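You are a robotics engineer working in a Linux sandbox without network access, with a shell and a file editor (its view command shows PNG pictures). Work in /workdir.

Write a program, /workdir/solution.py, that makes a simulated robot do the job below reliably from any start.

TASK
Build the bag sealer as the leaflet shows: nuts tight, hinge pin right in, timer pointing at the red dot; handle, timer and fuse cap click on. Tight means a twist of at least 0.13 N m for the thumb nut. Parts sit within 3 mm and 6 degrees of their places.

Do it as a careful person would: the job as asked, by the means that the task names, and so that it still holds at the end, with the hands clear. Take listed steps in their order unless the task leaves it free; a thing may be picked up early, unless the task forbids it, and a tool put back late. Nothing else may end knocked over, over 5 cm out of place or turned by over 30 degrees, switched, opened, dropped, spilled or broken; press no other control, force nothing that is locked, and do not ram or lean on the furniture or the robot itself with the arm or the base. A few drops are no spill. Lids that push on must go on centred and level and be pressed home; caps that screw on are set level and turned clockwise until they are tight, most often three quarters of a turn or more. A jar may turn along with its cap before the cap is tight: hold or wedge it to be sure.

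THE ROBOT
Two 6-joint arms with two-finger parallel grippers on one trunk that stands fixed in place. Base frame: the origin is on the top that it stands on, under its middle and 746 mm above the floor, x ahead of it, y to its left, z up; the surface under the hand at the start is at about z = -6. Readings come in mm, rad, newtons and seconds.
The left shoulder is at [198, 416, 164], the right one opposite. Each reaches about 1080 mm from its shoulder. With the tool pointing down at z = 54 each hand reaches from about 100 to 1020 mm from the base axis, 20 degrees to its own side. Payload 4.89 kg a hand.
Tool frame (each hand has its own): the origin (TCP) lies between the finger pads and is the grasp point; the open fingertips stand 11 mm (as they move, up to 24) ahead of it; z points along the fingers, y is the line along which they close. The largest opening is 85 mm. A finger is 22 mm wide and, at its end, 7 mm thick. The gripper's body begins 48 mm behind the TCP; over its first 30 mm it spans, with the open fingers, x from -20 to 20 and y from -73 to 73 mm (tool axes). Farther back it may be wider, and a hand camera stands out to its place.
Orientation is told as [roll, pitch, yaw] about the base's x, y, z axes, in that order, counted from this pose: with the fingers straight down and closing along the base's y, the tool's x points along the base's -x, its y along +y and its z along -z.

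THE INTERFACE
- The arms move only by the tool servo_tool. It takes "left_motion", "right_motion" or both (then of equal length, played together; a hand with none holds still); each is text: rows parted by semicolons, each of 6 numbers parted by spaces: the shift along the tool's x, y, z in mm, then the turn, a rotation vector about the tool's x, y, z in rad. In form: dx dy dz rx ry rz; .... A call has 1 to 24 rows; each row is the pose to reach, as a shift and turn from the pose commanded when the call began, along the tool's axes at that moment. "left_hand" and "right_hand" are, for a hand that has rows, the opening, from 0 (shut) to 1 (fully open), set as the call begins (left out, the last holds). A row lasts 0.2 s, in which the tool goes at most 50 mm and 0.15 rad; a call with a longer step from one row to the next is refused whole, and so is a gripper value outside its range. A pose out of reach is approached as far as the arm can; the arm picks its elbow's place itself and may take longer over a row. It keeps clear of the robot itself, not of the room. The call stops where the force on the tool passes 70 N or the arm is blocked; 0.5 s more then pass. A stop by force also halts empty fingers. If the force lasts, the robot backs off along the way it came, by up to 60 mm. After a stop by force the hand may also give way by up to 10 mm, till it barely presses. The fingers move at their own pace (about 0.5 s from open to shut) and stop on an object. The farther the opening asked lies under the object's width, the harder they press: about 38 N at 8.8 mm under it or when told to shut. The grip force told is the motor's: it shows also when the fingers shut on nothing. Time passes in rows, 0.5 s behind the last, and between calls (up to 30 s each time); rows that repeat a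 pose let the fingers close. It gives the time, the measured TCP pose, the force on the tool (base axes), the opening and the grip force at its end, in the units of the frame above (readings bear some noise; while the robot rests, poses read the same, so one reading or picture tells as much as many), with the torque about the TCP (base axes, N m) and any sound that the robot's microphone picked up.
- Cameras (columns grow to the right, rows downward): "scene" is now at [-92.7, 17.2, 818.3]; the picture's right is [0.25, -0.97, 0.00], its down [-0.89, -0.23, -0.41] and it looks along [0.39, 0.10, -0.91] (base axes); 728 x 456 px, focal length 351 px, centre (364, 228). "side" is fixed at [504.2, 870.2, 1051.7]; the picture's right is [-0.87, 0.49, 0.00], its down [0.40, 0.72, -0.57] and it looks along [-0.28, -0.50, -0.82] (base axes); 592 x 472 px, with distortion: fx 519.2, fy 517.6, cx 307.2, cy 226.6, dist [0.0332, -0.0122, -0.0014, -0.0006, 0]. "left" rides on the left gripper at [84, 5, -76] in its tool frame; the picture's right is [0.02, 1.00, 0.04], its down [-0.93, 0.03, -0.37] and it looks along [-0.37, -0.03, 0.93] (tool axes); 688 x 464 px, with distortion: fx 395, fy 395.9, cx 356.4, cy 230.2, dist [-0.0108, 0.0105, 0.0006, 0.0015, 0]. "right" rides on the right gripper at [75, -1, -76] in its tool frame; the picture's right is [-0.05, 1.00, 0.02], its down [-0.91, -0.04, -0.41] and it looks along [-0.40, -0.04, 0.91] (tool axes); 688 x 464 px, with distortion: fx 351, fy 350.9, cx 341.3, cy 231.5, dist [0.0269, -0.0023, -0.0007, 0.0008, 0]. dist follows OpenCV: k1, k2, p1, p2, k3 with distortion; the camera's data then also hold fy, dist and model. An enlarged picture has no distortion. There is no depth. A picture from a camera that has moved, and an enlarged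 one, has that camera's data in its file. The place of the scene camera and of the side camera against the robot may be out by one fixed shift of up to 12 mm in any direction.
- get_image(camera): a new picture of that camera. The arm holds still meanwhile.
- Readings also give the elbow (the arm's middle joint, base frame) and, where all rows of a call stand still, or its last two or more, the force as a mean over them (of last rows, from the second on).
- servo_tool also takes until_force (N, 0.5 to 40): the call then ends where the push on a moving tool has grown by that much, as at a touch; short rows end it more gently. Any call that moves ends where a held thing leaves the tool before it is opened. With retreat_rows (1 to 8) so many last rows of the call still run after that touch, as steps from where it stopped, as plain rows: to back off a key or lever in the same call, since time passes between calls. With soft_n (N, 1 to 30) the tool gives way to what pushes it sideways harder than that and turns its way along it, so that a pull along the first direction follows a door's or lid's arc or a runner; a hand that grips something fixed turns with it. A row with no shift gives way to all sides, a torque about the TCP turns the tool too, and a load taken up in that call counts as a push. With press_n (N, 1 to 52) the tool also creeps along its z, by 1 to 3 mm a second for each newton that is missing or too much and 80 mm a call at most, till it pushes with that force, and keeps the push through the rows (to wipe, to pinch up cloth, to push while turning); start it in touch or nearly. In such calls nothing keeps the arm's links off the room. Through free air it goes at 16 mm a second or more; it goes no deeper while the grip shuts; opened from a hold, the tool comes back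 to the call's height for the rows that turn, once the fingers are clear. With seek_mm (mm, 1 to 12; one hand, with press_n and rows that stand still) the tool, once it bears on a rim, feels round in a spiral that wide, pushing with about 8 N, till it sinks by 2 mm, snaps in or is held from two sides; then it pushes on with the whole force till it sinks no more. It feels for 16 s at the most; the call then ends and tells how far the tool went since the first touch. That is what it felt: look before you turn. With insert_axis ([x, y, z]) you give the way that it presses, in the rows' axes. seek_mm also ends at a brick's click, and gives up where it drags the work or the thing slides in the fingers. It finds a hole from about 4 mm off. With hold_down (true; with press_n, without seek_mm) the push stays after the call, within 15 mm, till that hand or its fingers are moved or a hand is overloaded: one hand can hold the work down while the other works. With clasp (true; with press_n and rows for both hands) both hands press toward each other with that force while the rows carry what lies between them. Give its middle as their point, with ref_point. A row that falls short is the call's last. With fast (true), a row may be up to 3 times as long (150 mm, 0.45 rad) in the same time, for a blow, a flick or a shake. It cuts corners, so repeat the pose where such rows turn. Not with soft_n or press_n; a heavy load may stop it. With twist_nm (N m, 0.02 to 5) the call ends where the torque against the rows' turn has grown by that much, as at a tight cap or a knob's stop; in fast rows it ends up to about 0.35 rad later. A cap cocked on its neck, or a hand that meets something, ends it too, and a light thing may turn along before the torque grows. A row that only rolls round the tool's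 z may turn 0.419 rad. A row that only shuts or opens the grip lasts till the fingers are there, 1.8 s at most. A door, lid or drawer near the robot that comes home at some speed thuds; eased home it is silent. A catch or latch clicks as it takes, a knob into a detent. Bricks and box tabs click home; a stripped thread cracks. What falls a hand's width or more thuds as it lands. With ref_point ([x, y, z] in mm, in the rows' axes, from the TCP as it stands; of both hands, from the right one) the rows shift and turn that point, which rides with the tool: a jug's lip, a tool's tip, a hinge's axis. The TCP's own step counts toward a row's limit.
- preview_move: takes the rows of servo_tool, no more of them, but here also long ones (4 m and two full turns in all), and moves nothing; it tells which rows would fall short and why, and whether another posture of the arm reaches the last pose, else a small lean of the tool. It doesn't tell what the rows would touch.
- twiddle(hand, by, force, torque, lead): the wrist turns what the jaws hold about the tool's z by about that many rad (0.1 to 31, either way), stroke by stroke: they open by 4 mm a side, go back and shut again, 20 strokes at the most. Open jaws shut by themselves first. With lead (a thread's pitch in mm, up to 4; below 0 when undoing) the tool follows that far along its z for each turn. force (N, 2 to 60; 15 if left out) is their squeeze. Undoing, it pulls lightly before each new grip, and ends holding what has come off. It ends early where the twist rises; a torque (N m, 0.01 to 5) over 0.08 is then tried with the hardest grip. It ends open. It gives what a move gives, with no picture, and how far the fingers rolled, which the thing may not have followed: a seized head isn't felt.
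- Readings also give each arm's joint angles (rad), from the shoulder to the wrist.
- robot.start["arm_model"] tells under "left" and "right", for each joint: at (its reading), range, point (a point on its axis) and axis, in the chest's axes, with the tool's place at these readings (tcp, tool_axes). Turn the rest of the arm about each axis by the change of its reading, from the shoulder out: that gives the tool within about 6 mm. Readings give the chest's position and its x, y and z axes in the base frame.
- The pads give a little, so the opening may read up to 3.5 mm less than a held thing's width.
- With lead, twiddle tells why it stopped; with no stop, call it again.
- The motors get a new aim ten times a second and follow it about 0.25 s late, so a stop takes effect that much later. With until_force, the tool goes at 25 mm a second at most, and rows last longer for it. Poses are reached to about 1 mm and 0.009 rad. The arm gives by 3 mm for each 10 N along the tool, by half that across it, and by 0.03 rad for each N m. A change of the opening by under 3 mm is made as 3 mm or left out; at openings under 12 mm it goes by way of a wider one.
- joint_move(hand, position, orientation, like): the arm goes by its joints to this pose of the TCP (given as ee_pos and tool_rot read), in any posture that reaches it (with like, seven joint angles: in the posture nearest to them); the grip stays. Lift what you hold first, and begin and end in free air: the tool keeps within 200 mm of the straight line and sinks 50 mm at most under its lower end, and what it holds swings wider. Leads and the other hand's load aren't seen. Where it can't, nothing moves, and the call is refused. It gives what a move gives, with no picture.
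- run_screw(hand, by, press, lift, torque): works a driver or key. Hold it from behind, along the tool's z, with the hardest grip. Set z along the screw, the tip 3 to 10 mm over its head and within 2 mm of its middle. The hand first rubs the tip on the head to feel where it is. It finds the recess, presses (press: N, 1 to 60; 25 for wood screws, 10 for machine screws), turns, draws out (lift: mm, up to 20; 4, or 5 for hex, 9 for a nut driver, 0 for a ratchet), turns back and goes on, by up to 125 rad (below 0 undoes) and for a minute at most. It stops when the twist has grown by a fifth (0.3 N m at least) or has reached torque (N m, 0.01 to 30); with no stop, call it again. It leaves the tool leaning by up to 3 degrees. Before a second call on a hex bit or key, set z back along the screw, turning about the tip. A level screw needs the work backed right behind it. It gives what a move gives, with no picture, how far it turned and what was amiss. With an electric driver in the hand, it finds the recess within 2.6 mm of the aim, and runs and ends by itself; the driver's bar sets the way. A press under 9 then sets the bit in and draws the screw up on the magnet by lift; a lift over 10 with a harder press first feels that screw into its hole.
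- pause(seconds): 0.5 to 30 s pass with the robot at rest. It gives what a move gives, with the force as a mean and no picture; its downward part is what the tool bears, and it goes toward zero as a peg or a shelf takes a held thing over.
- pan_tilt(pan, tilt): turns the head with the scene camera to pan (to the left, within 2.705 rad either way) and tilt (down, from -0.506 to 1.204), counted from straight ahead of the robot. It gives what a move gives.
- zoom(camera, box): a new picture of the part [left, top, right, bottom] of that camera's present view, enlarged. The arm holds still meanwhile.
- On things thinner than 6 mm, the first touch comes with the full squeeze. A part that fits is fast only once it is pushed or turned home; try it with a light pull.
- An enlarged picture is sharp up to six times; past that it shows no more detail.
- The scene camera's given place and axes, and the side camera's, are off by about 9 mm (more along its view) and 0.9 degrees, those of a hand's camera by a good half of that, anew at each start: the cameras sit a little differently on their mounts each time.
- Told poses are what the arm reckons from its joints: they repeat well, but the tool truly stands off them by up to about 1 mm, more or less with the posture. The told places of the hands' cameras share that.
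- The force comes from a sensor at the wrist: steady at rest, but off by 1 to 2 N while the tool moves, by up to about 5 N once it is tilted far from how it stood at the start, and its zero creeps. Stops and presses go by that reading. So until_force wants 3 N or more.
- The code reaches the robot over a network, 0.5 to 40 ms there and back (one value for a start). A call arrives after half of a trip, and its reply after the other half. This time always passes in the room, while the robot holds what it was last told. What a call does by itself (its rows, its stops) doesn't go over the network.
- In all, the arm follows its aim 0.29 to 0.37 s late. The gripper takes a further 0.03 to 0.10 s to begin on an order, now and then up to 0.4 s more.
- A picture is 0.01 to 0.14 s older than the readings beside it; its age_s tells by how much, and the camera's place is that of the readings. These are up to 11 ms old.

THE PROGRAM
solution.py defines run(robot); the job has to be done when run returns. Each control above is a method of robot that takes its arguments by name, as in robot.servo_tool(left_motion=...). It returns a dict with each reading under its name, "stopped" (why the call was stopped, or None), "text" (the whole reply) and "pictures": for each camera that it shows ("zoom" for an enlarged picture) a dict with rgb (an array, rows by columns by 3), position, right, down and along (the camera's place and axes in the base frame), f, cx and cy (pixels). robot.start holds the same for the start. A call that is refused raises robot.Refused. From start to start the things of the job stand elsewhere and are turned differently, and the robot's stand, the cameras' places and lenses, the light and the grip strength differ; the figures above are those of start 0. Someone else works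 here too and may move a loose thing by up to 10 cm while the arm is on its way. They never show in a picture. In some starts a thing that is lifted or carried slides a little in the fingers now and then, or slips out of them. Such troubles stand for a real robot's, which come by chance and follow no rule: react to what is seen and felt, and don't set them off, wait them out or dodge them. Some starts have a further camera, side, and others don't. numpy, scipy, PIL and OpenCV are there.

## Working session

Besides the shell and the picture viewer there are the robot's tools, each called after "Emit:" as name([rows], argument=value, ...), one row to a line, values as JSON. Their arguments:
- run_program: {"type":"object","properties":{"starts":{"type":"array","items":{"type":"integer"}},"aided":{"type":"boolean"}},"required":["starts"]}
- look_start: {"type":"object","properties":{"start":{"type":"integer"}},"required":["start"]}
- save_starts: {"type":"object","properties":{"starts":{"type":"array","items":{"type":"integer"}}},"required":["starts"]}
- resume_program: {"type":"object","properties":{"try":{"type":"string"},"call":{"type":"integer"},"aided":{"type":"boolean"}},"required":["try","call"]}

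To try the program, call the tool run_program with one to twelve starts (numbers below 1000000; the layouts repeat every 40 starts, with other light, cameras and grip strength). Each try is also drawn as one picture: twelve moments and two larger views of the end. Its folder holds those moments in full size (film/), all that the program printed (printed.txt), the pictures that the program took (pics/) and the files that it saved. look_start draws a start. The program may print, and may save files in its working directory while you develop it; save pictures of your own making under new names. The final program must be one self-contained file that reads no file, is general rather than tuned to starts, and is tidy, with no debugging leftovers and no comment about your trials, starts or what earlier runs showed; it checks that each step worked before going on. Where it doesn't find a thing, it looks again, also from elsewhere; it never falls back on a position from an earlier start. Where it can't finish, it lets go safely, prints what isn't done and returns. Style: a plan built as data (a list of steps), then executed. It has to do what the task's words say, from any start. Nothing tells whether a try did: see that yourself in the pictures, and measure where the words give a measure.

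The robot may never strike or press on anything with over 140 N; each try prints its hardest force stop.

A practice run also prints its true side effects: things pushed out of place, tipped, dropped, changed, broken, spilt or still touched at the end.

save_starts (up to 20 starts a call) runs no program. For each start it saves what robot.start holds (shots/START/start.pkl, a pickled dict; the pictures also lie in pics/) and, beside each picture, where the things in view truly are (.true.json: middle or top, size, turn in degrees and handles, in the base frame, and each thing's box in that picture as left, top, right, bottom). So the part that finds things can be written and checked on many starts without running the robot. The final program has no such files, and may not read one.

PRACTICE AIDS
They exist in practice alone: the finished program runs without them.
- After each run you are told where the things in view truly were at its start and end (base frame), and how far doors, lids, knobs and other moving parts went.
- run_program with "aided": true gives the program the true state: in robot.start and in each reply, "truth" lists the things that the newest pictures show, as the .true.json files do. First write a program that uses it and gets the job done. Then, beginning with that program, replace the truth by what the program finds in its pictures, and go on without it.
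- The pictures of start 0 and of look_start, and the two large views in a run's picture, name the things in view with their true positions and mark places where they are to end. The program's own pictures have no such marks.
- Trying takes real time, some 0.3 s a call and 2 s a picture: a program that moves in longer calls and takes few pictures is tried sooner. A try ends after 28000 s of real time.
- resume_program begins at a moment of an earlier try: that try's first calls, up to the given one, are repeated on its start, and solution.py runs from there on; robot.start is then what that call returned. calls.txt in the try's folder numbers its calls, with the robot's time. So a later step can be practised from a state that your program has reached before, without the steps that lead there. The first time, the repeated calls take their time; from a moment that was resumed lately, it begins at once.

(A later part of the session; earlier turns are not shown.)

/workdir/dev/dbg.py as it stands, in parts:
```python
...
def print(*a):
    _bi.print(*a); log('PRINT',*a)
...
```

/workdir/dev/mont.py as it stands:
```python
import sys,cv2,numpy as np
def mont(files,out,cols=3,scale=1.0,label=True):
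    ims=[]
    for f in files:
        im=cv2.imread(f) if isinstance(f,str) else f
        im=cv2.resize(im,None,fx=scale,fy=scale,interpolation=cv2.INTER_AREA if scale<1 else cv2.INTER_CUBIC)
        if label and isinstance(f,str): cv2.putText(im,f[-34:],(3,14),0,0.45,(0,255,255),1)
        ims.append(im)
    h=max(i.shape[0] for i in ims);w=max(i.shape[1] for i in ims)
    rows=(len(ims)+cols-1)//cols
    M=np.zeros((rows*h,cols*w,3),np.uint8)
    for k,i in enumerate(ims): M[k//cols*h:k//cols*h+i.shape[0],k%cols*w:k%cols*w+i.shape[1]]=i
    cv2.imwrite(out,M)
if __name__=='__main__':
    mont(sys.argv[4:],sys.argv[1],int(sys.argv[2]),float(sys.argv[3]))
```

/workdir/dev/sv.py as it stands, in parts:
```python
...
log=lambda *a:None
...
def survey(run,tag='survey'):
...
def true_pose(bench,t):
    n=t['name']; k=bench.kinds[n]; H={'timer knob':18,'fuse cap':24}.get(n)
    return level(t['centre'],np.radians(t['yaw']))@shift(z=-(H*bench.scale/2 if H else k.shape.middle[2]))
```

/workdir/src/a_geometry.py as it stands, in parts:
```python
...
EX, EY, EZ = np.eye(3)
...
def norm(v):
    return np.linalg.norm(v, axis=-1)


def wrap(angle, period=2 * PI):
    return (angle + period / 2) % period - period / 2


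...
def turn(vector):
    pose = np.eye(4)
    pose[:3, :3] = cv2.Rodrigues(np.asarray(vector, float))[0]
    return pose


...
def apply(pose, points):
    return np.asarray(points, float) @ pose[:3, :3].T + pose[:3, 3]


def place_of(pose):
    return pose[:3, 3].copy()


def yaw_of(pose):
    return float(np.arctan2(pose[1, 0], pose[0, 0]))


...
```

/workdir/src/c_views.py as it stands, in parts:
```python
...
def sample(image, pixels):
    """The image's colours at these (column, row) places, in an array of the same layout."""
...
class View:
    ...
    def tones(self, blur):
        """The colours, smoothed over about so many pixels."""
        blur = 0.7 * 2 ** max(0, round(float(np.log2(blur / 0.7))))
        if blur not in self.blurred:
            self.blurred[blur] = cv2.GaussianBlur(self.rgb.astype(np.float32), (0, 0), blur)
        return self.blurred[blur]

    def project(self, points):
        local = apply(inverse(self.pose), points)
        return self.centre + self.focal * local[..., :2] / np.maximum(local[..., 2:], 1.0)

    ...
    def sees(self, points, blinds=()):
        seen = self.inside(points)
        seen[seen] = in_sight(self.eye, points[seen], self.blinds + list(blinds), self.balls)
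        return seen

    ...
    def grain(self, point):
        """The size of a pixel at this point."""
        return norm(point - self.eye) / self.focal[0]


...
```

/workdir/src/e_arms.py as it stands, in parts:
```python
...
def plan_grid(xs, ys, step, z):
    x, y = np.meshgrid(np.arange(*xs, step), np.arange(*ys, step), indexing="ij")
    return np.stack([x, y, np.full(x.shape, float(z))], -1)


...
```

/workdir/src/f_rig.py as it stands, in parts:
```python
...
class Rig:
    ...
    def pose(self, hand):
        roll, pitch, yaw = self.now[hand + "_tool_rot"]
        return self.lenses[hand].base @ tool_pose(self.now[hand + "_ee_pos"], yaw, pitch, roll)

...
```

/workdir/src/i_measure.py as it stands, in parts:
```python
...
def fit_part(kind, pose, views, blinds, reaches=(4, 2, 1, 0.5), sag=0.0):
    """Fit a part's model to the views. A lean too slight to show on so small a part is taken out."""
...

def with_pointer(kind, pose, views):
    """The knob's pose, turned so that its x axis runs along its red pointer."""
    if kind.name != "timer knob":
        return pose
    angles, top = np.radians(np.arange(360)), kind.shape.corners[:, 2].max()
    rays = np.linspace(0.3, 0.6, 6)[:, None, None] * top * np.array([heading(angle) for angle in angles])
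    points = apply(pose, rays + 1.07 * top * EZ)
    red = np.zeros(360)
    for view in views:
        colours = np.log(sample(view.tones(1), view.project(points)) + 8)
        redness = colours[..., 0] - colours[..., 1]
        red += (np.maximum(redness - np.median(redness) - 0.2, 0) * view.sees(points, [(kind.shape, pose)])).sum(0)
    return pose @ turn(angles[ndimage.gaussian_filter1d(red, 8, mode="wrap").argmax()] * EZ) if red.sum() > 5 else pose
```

```bash
cd /workdir && for r in runs/010_start3 runs/010_start7 runs/010_start24 runs/011_*; do echo "== $r"; grep -E "^=======|^PRESS|^PUSHED|heard|PRINT|SLID" $r/log.txt | sed -E 's/.*(press_n=[0-9]+)?.*F=(\[[^]]*\]).*(heard.*)/\3 F\2/' | tr '\n' ';' | cut -c1-1150; echo; done
```

```text
== runs/010_start3

== runs/010_start7
======= insulating bar;

== runs/010_start24
======= insulating bar;======= heating strip;======= non-stick cover;======= clamp strip;======= clamp strip;======= thumb nut;======= thumb nut;======= thumb nut;======= thumb nut;======= ceramic fuse;PRESS 100.67 [0.7 0.6 0.8];======= timer knob;

== runs/011_start11
======= insulating bar;======= non-stick cover;======= ceramic fuse;PRESS 15 99.117 [-0.1  1.  15.1];PRESS 30 97.719 [-2.6  1.5 29. ];PRINT ceramic fuse the left arm fell short of its way;======= timer knob;PRESSED 12 [1.37] [];PRESSED 24 [0.17] [];heard: snap | stopped in row 3 (left hand): the force on the tool passed its limit at 70 N (the readings are from after the stop); the commanded pose is now the measured one F[-3.5,0.6,3.0];PRESSED 36 [-1.93] [];heard: pop F[-15.0,6.6,50.0];PRESSED 50 [-2.03] [];heard: snap F[-0.2,-0.4,0.2];PRINT timer knob the left arm fell short of its way;======= fuse cap;PRESSED 12 [16.68] [];PRESSED 24 [14.88] [];PRESSED 36 [5.98] [];PRESSED 50 [-5.82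] [];PRINT fuse cap the left arm fell short of its way;======= pressure arm;======= hinge pin;PUSHED 10 [-0.12] [];PUSHED END [-4.1];======= arm handle;PRESSED 12 [-27.17] [];PRESSED 24 [-30.97] [];PRESSED 36 [-31.26] [];PRESSED 50 [-39.95] [];PRINT arm handle the left arm fell short of its way;

== runs/011_start14
======= insulating bar;======= non-stick cover;======= ceramic fuse;PRESS 15 99.731 [ 0.3  0.5 12.6];PRESS 30 97.372 [-3.9 -0.2 29.2];PRINT ceramic fuse the right arm fell short of its way;======= timer knob;PRESSED 12 [1.32] [];PRESSED 24 [1.22] [];PRESSED 36 [-2.38] [];PRESSED 50 [-2.38] [];PRINT timer knob the right arm fell short of its way;======= fuse cap;======= pressure arm;SLID;======= hinge pin;PUSHED 10 [1.15] [];PUSHED END [-3.29];======= arm handle;PRESSED 12 [0.35] [];PRESSED 24 [-0.35] [];heard: snap F[-2.8,7.4,36.0];PRESSED 36 [-1.15] [];PRESSED 50 [-12.54] [];PRINT arm handle the left arm fell short of its way;

== runs/011_start17
======= insulating bar;======= non-stick cover;======= ceramic fuse;PRESS 15 98.364 [-0.2 -0.7 14.6];PRESS 30 95.036 [-3.2 -4.9 30. ];PRINT ceramic fuse the right arm fell short of its way;======= timer knob;PRESSED 12 [1.58] [];heard: snap F[-3.9,6.4,23.4];PRESSED 24 [0.38] [];PRESSED 36 [-2.03] [];heard: pop F[-10.3,16.7,50.9];PRESSED 50 [-2.03] [];heard: snap F[0.4,0.0,0.4];PRINT timer knob the left arm fell short of its way;======= fuse cap;PRESSED 12 [13.99] [];PRESSED 24 [12.79] [];heard: snap F[-2.7,-4.6,28.2];PRESSED 36 [4.48] [];PRESSED 50 [-5.92] [];PRINT fuse cap the right arm fell short of its way;======= pressure arm;SLID;======= hinge pin;PUSHED 10 [6.68] [];PUSHED END [-3.85];======= arm handle;PRESSED 12 [0.5] [];heard: snap F[0.0,-2.0,22.1];PRESSED 24 [-0.7] [];PRESSED 36 [-1.2] [];PRESSED 50 [-12.29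] [];PRINT arm handle the right arm fell short of its way;

== runs/011_start28
PRINT survey the arms are in each other's way;======= insulating bar;PRINT insulating bar the insulating bar cannot be brought to its seat in this grip;

== runs/011_start3
PRINT survey the right arm fell short of its way;======= insulating bar;PRINT insulating bar the insulating bar cannot be brought to its seat in this grip;

== runs/011_start5
======= insulating bar;PRESS 8 62.701 [ 0.1 -0.1  1.1];======= non-stick cover;======= ceramic fuse;PRESS 15 97.924 [-0.4 -0.1 14. ];PRESS 30 96.992 [-4.1  1.6 29.9];PRINT ceramic fuse the left arm fell short of its way;======= timer knob;======= fuse cap;======= pressure arm;======= hinge pin;======= arm handle;

== runs/011_start6
======= insulating bar;======= non-stick cover;======= ceramic fuse;PRESS 15 101.807 [ 1.1 -0.4 14.1];PRESS 30 94.92 [-1.7 -3.1 28.3];PRINT ceramic fuse the right arm fell short of its way;======= timer knob;======= fuse cap;PRESSED 12 [14.56] [];PRESSED 24 [14.46] [];PRESSED 36 [7.26] [];heard: snap F[-2.0,-2.1,43.3];PRESSED 50 [-7.54] [];PRINT fuse cap the right arm fell short of its way;======= pressure arm;======= hinge pin;PUSHED 10 [0.48] [];PUSHED END [-2.42];======= arm handle;

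== runs/011_start7
======= insulating bar;PRINT insulating bar the insulating bar cannot be brought to its seat in this grip;
```

```bash
cd /workdir && ls pics runs/003_start0/pics runs/004_start8/pics | head -60
```

```text
pics:
m1.png
m2.png
m3.png

runs/003_start0/pics:
000_left.json
000_left.png
000_right.json
000_right.png
000_scene.json
000_scene.png
000_side.json
000_side.png
002_right.json
002_right.png
003_zoom.json
003_zoom.png
005_right.json
005_right.png
006_scene.json
006_scene.png
007_zoom.json
007_zoom.png
008_zoom.json
008_zoom.png
009_zoom.json
009_zoom.png
010_zoom.json
010_zoom.png
011_zoom.json
011_zoom.png
013_right.json
013_right.png
015_right.json
015_right.png

runs/004_start8/pics:
000_left.json
000_left.png
000_right.json
000_right.png
000_scene.json
000_scene.png
000_side.json
000_side.png
004_left.json
004_left.png
005_zoom.json
005_zoom.png
006_zoom.json
006_zoom.png
007_zoom.json
007_zoom.png
009_left.json
009_left.png
010_zoom.json
010_zoom.png
011_zoom.json
011_zoom.png
```

View /workdir/runs/003_start0/pics/003_zoom.png

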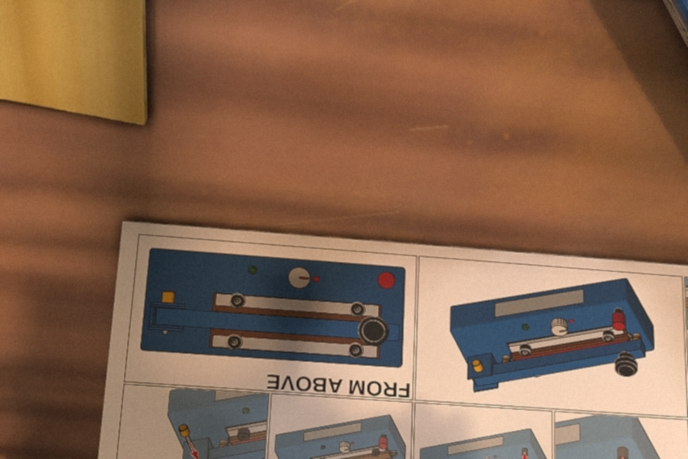

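```bash
cd /workdir/dev && python3 -c "
from mont import mont
import glob
mont(['/workdir/runs/003_start0/pics/%03d_zoom.png'%i for i in (7,8,9,10)],'/tmp/m.png',2,0.9)"
```

```text
(no output)
```

View /tmp/m.png

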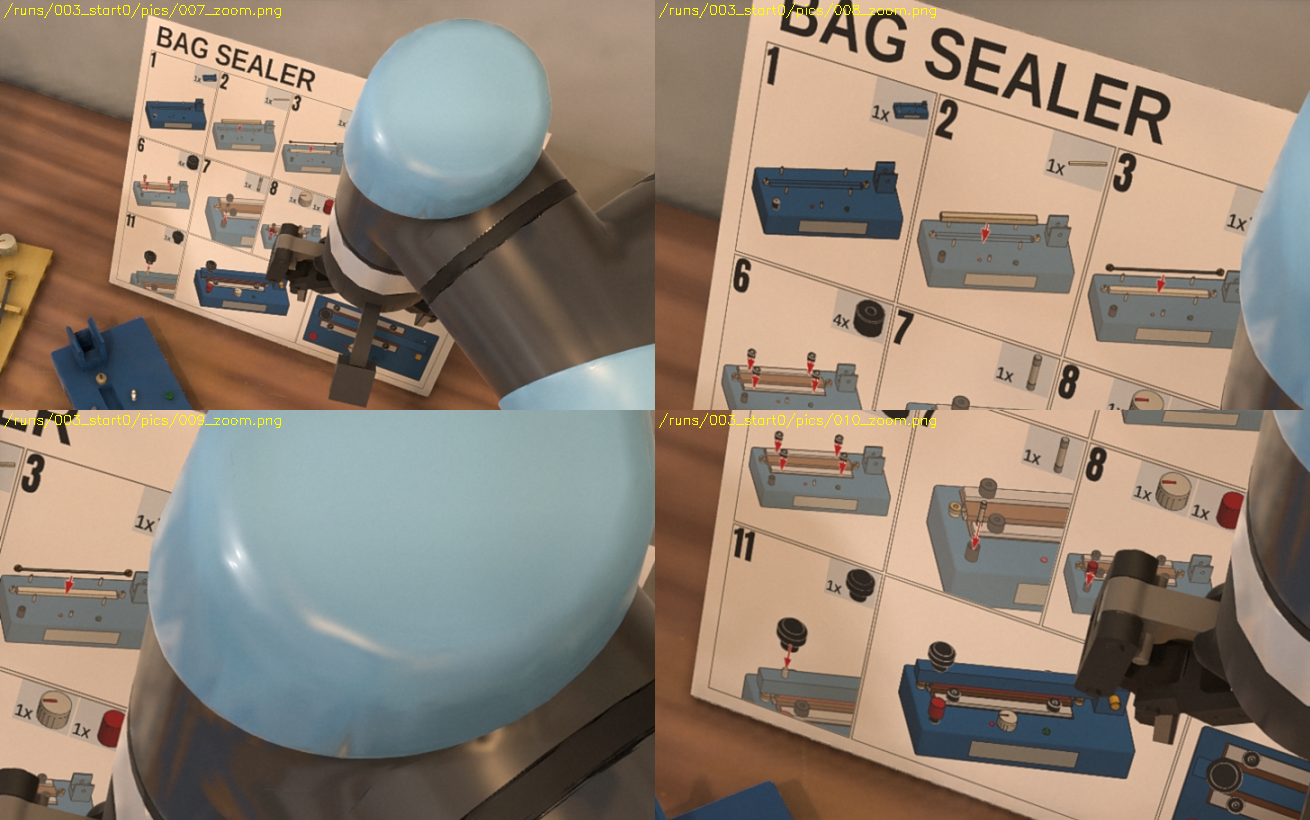

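```bash
cd /workdir && python3 - <<'E'
import re
p='src/i_measure.py'; s=open(p).read()
i=s.index('def with_pointer')
s=s[:i]+'''def with_pointer(kind, pose, views):
    """The knob's pose, turned so that its x axis runs along its red pointer."""
    if kind.name != "timer knob":
        return pose
    radius, _, top = kind.shape.corners.max(0)
    cells = plan_grid((-radius, radius), (-radius, radius), 0.2, 1.02 * top)
    cells = cells[norm(cells[..., :2]) < 0.88 * radius]
    points, spread, side = apply(pose, cells), np.zeros((2, 2)), np.zeros(2)
    for view in views:
        colours = np.log(sample(view.tones(1), view.project(points)) + 8)
        redness = colours[:, 0] - colours[:, 1]
        red = cells[(redness > np.median(redness) + 0.45) & view.sees(points, [(kind.shape, pose)]), :2]
        if len(red) > 150:
            spread, side = spread + len(red) * np.cov(red.T), side + red.sum(0)
    way = np.linalg.eigh(spread)[1][:, 1]
    way *= way @ side
    return pose @ turn(np.arctan2(way[1], way[0]) * EZ) if side.any() else pose
'''
open(p,'w').write(s)
E
cat > dev/t31.py <<'E'
exec(open('/workdir/dev/sv.py').read())
for run in ('011_start11','011_start14','011_start17'):
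    m,bench,V=survey(run,'timer knob'); k=bench.kinds['timer knob']
    for v in V:
        t=[t for t in v.meta['truth'] if t['name']=='timer knob']
        if not t: continue
        t=t[0]; P=true_pose(bench,t); f=fit_part(k,P,[v],())
        Q=with_pointer(k,f.pose@turn(1.0*EZ),[v])
        print(run,v.meta['cam'],round(v.grain(place_of(P)),2),t['centre'],t['yaw'],round(f.score,2),'err',round(np.degrees(wrap(yaw_of(Q)-np.radians(t['yaw']))),1))
E
cd dev && python3 t31.py
```

```text
011_start11 left 0.1 [514.0, 359.0, 15.0] -155.0 0.93 err 179.9
011_start11 left 0.1 [514.0, 359.0, 15.0] -155.0 0.93 err -179.9
011_start11 left 0.1 [514.0, 359.0, 15.0] -155.0 0.93 err -180.0
011_start11 left 0.1 [514.0, 359.0, 15.0] -155.0 0.92 err 180.0
011_start11 right 0.12 [483.0, 73.0, 98.0] 99.0 0.76 err -168.6
011_start11 right 0.38 [483.0, 73.0, 98.0] 99.0 0.73 err 57.3
011_start11 left 0.13 [483.0, 73.0, 98.0] 99.0 0.9 err -179.7
011_start11 left 0.32 [483.0, 73.0, 98.0] 99.0 0.89 err -179.8
011_start11 right 0.13 [481.0, 73.0, 76.0] 97.0 0.78 err -171.9
011_start11 right 0.4 [481.0, 73.0, 76.0] 97.0 0.77 err 57.3
011_start11 left 0.13 [481.0, 73.0, 76.0] 97.0 0.89 err -180.0
011_start11 left 0.34 [481.0, 73.0, 76.0] 97.0 0.84 err -179.6
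011_start14 right 0.11 [368.0, 245.0, 14.0] -36.0 0.9 err -179.5
011_start14 right 0.1 [368.0, 245.0, 14.0] -36.0 0.85 err -179.6
011_start14 right 0.1 [368.0, 245.0, 14.0] -36.0 0.91 err -179.6
011_start14 right 0.09 [368.0, 245.0, 14.0] -36.0 0.87 err -179.7
011_start14 left 0.13 [373.0, -167.0, 100.0] 112.0 0.8 err 57.3
011_start14 left 0.44 [373.0, -167.0, 100.0] 112.0 0.77 err 57.3
011_start14 right 0.12 [373.0, -167.0, 100.0] 112.0 0.87 err -179.7
011_start14 right 0.31 [373.0, -167.0, 100.0] 112.0 0.82 err -180.0
011_start14 left 0.14 [374.0, -167.0, 77.0] 112.0 0.84 err 57.3
011_start14 left 0.46 [374.0, -167.0, 77.0] 112.0 0.74 err 57.3
011_start14 right 0.12 [374.0, -167.0, 77.0] 112.0 0.92 err -179.8
011_start14 right 0.31 [374.0, -167.0, 77.0] 112.0 0.88 err -179.9
011_start17 left 0.1 [434.0, 284.0, 17.0] 99.0 0.92 err 179.5
011_start17 left 0.1 [434.0, 284.0, 17.0] 99.0 0.92 err 179.6
011_start17 left 0.1 [434.0, 284.0, 17.0] 99.0 0.92 err 179.4
011_start17 left 0.09 [434.0, 284.0, 17.0] 99.0 0.92 err 179.5
011_start17 right 0.13 [247.0, -13.0, 100.0] -48.0 0.88 err 177.1
011_start17 right 0.38 [247.0, -13.0, 100.0] -48.0 0.8 err 176.2
011_start17 left 0.12 [247.0, -13.0, 100.0] -48.0 0.85 err 179.9
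011_start17 left 0.31 [247.0, -13.0, 100.0] -48.0 0.77 err 179.4
011_start17 right 0.14 [247.0, -12.0, 77.0] -45.0 0.89 err -177.8
011_start17 right 0.41 [247.0, -12.0, 77.0] -45.0 0.85 err 179.0
011_start17 left 0.12 [247.0, -12.0, 77.0] -45.0 0.88 err 179.3
011_start17 left 0.31 [247.0, -12.0, 77.0] -45.0 0.82 err 179.1
```

```bash
cd /workdir && grep -h -B1 -A1 "twidd" runs/010_start24/log.txt | grep -v "pic " | cut -c1-520 | head -16; grep -h "twidd" runs/0{08,09,10}_*/log.txt | sed -E 's/.*p=(\[[^]]*\]) r=(\[[^]]*\]) F=(\[[^]]*\]).*gap=([^ ]*)/\1 \2 \4/' | cut -c1-230
```

```text
  hold 0.723 278 [-0.05  0.1   0.38 -0.21 -2.63  0.53]
   #345 t=412.5 twidd hand=right by=25 force=20 torque=0.2 lead=0.8 r n=1 p=[339.0,184.9,83.9] r=[-0.024,-0.007,-1.707] F=[0.4,0.7,-0.3] T=[-0.11,0.05,0.02] gap=25.6/0.1 fingers rolled: 18.326 | strokes: 7
TW ft_joint angles: [-0.023, -0.122, 0.0, 1.916, 1.576, 1.363, -2.396]
--
strokes: 7 [[-0.26 -0.16  2.9 ]]
   #346 t=481.7 twidd hand=right by=25 force=20 torque=0.2 lead=0.8 r n=1 p=[338.8,184.3,81.5] r=[-0.024,0.002,-1.716] F=[-0.4,0.6,0.0] T=[-0.11,-0.09,0.0] gap=25.6/0.1 fingers rolled: 18.85 | strokes: 7
TW  [[ 0.13 -0.39  0.5 ]]
   #347 t=505.1 twidd hand=right by=25 force=20 torque=0.2 lead=0.8 r n=1 p=[338.3,184.4,81.7] r=[0.012,0.023,0.181] F=[-0.6,0.6,-0.3] T=[-0.08,-0.1,0.0] gap=25.6/0.0 fingers rolled: 1.833 | strokes: 3 | stopped: the twist at the wrist rose to the torque asked for
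TW  [[ 0.04 -1.05  0.71]]
--
  hold 0.764 334 [-0.18  0.    0.06  0.31 -1.15 -0.22]
   #384 t=578.3 twidd hand=right by=25 force=20 torque=0.2 lead=0.8 r n=1 p=[397.3,59.6,95.9] r=[0.116,-0.157,-0.525] F=[-0.2,0.6,1.4] T=[-0.1,-0.01,-0.01] gap=0.0/33.1 fingers rolled: 7.418 | strokes: 4 | stopped: the grip shut on nothing
TW  [[ 0.99 -1.06 10.38]]
   #385 t=580.4 twidd hand=right by=25 force=20 torque=0.2 lead=0.8 r n=1 p=[397.3,59.6,95.9] r=[0.116,-0.157,-0.525] F=[0.0,0.5,1.0] T=[-0.07,0.0,0.01] gap=0.0/33.1 fingers rolled: 0.0 | strokes: 0 | stopped: the jaws are shut, and hold nothing
TW  [[ 0.99 -1.06 10.38]]
   #386 t=582.5 twidd hand=right by=25 force=20 torque=0.2 lead=0.8 r n=1 p=[397.3,59.6,95.9] r=[0.116,-0.157,-0.525] F=[0.2,0.8,1.0] T=[-0.11,0.04,0.0] gap=0.0/33.5 fingers rolled: 0.0 | strokes: 0 | stopped: the jaws are shut, and hold nothing
[339.0,184.9,83.9] [-0.024,-0.007,-1.707] 25.6/0.1 fingers rolled: 18.326 | strokes: 7
[338.8,184.3,81.5] [-0.024,0.002,-1.716] 25.6/0.1 fingers rolled: 18.85 | strokes: 7
[338.3,184.4,81.7] [0.012,0.023,0.181] 25.6/0.0 fingers rolled: 1.833 | strokes: 3 | stopped: the twist at the wrist rose to the torque asked for
[397.3,59.6,95.9] [0.116,-0.157,-0.525] 0.0/33.1 fingers rolled: 7.418 | strokes: 4 | stopped: the grip shut on nothing
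[397.3,59.6,95.9] [0.116,-0.157,-0.525] 0.0/33.1 fingers rolled: 0.0 | strokes: 0 | stopped: the jaws are shut, and hold nothing
[397.3,59.6,95.9] [0.116,-0.157,-0.525] 0.0/33.5 fingers rolled: 0.0 | strokes: 0 | stopped: the jaws are shut, and hold nothing
[397.3,59.6,95.9] [0.116,-0.157,-0.525] 0.0/32.8 fingers rolled: 0.0 | strokes: 0 | stopped: the jaws are shut, and hold nothing
[360.4,53.5,86.2] [-0.038,-0.056,3.032] 25.6/0.1 fingers rolled: 18.326 | strokes: 7
[359.1,53.2,84.6] [-0.047,-0.049,3.023] 25.6/0.1 fingers rolled: 15.708 | strokes: 6
[359.2,53.5,83.2] [-0.011,0.075,-1.115] 25.6/0.0 fingers rolled: 4.887 | strokes: 4 | stopped: the twist at the wrist rose to the torque asked for
[378.3,191.2,95.2] [0.117,-0.183,-0.49] 0.0/32.7 fingers rolled: 10.402 | strokes: 5 | stopped: the grip shut on nothing
[378.3,191.2,95.3] [0.117,-0.183,-0.49] 0.0/33.4 fingers rolled: 0.0 | strokes: 0 | stopped: the jaws are shut, and hold nothing
[378.3,191.2,95.3] [0.117,-0.183,-0.49] 0.0/33.0 fingers rolled: 0.0 | strokes: 0 | stopped: the jaws are shut, and hold nothing
[378.3,191.2,95.3] [0.117,-0.183,-0.49] 0.0/32.9 fingers rolled: 0.0 | strokes: 0 | stopped: the jaws are shut, and hold nothing
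```

```bash
cd /workdir && grep -h "^  body" runs/011_*/log.txt | awk '{print $3, $4}' | sort -n | awk 'NR<=8||NR%25==0' | tr '\n' ';'; echo; grep -h "^  part" runs/011_*/log.txt | awk '{print $2, $3}' | sort -n | awk 'NR<=10||NR%15==0' | tr '\n' ';'; echo;  grep -h "^pick fit" runs/011_*/log.txt | awk '{print $3, $4}' | sort -n | awk 'NR<=10||NR%10==0' | tr '\n' ';'; grep -h -B3 "left the tool" runs/01*/log.txt | cut -c1-330; grep -h -B2 "survey the right arm fell" runs/011_start3/log.txt | cut -c1-600
```

```text
0.118 1088;0.147 635;0.152 1660;0.227 775;0.234 808;0.255 965;0.259 1472;0.276 2000;0.646 2848;0.7 3514;0.729 1327;0.751 3063;0.79 402;0.824 412;
0.448 474;0.495 3134;0.549 200;0.566 3151;0.572 3175;0.575 214;0.575 3140;0.614 3311;0.637 370;0.657 3474;0.686 3332;0.763 322;0.799 2403;0.819 174;0.843 424;
0.024 283;0.439 352;0.662 343;0.701 355;0.729 360;0.751 2928;0.759 3104;0.771 775;0.777 2853;0.779 3073;0.81 1071;0.851 229;0.898 288;   #286 t=355.1 servo r n=2 p=[388.2,-526.3,73.9] r=[0.0,0.0,-3.028] F=[1.0,-0.8,-0.1] T=[0.11,0.14,0.0] gap=28.9/0.0 
   #287 t=357.6 servo until_force=4.5 r n=9 p=[388.1,-526.3,39.0] r=[0.0,0.0,-3.028] F=[0.8,-0.6,0.7] T=[0.07,0.11,0.04] gap=28.9/0.1 
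   #288 t=359.0 servo hand=10.55 r n=3 p=[388.1,-526.2,39.0] r=[0.0,0.0,-3.028] F=[0.5,-0.2,0.9] T=[0.09,-0.11,0.08] gap=19.5/36.2 
   #289 t=360.5 servo r n=4 p=[387.9,-526.1,75.5] r=[0.0,0.0,-3.028] F=[0.7,-0.3,-0.1] T=[0.03,0.11,-0.01] gap=10.9/0.1 stopped in row 4 (right hand): the held thing left the tool; the commanded pose is now the measured one
TROUBLE the right arm was stopped in row 4 (right hand): the held thing left the tool
   #57 t=73.1 servo hand=85.0 r n=24 p=[248.5,-360.5,198.0] r=[-0.009,-0.117,-1.042] F=[0.5,-0.2,-0.3] T=[0.03,0.09,-0.01] gap=85.2/0.1 
   #58 t=75.2 servo hand=85.0 r n=13 p=[232.2,-346.5,195.9] r=[0.038,-0.045,-1.855] F=[0.3,-0.6,-0.2] T=[0.09,0.03,0.0] gap=85.2/0.0 right hand out of reach, approached as far as the arm can: row 7 (row 7: the arm would meet the robot's body; short by 3.0 mm and 0.105 rad)
PRINT survey the right arm fell short of its way
```

```bash
cd /workdir && for r in runs/011_*; do grep -E "^=======|^  body (left|right) 0\.[0-4]" $r/log.txt | grep -B1 body | tr '\n' ';' | sed "s|^|$r |" | cut -c1-900; echo; done
```

```text
runs/011_start11 ======= hinge pin;  body right 0.259 1472 [ 2.07 -0.78  0.24  0.   -0.02  0.33];  body left 0.152 1660 [ 0.07 -0.48 -0.06  0.    0.    0.  ];======= arm handle;  body right 0.304 1176 [ 0.03 -0.4  -0.94 -0.07 -0.02 -0.39];  body left 0.464 376 [-0.58  0.12 -0.01  0.    0.   -0.01];  body right 0.285 1097 [ 0.51 -0.59 -0.76 -0.06 -0.02 -0.09];

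runs/011_start14 ======= hinge pin;  body right 0.406 1366 [-3.41 -0.73  1.26  0.04  0.07  1.49];

runs/011_start17 ======= hinge pin;  body left 0.118 1088 [ 1.89  0.87 -0.31  0.   -0.02  0.45];  body right 0.147 635 [ 1.69 -0.4   0.13  0.    0.    0.01];======= arm handle;  body left 0.227 775 [-1.06  1.55 -0.16 -0.01 -0.03  0.55];  body right 0.382 199 [0.91 0.32 0.03 0.   0.   0.  ];  body left 0.234 808 [-1.35  1.    0.17 -0.03 -0.03  0.42];




runs/011_start6 ======= hinge pin;  body right 0.276 2000 [-0.96 -0.15 -0.43 -0.   -0.01 -0.27];  body left 0.255 965 [-0.18 -1.46  0.08  0.    0.    0.02];
```

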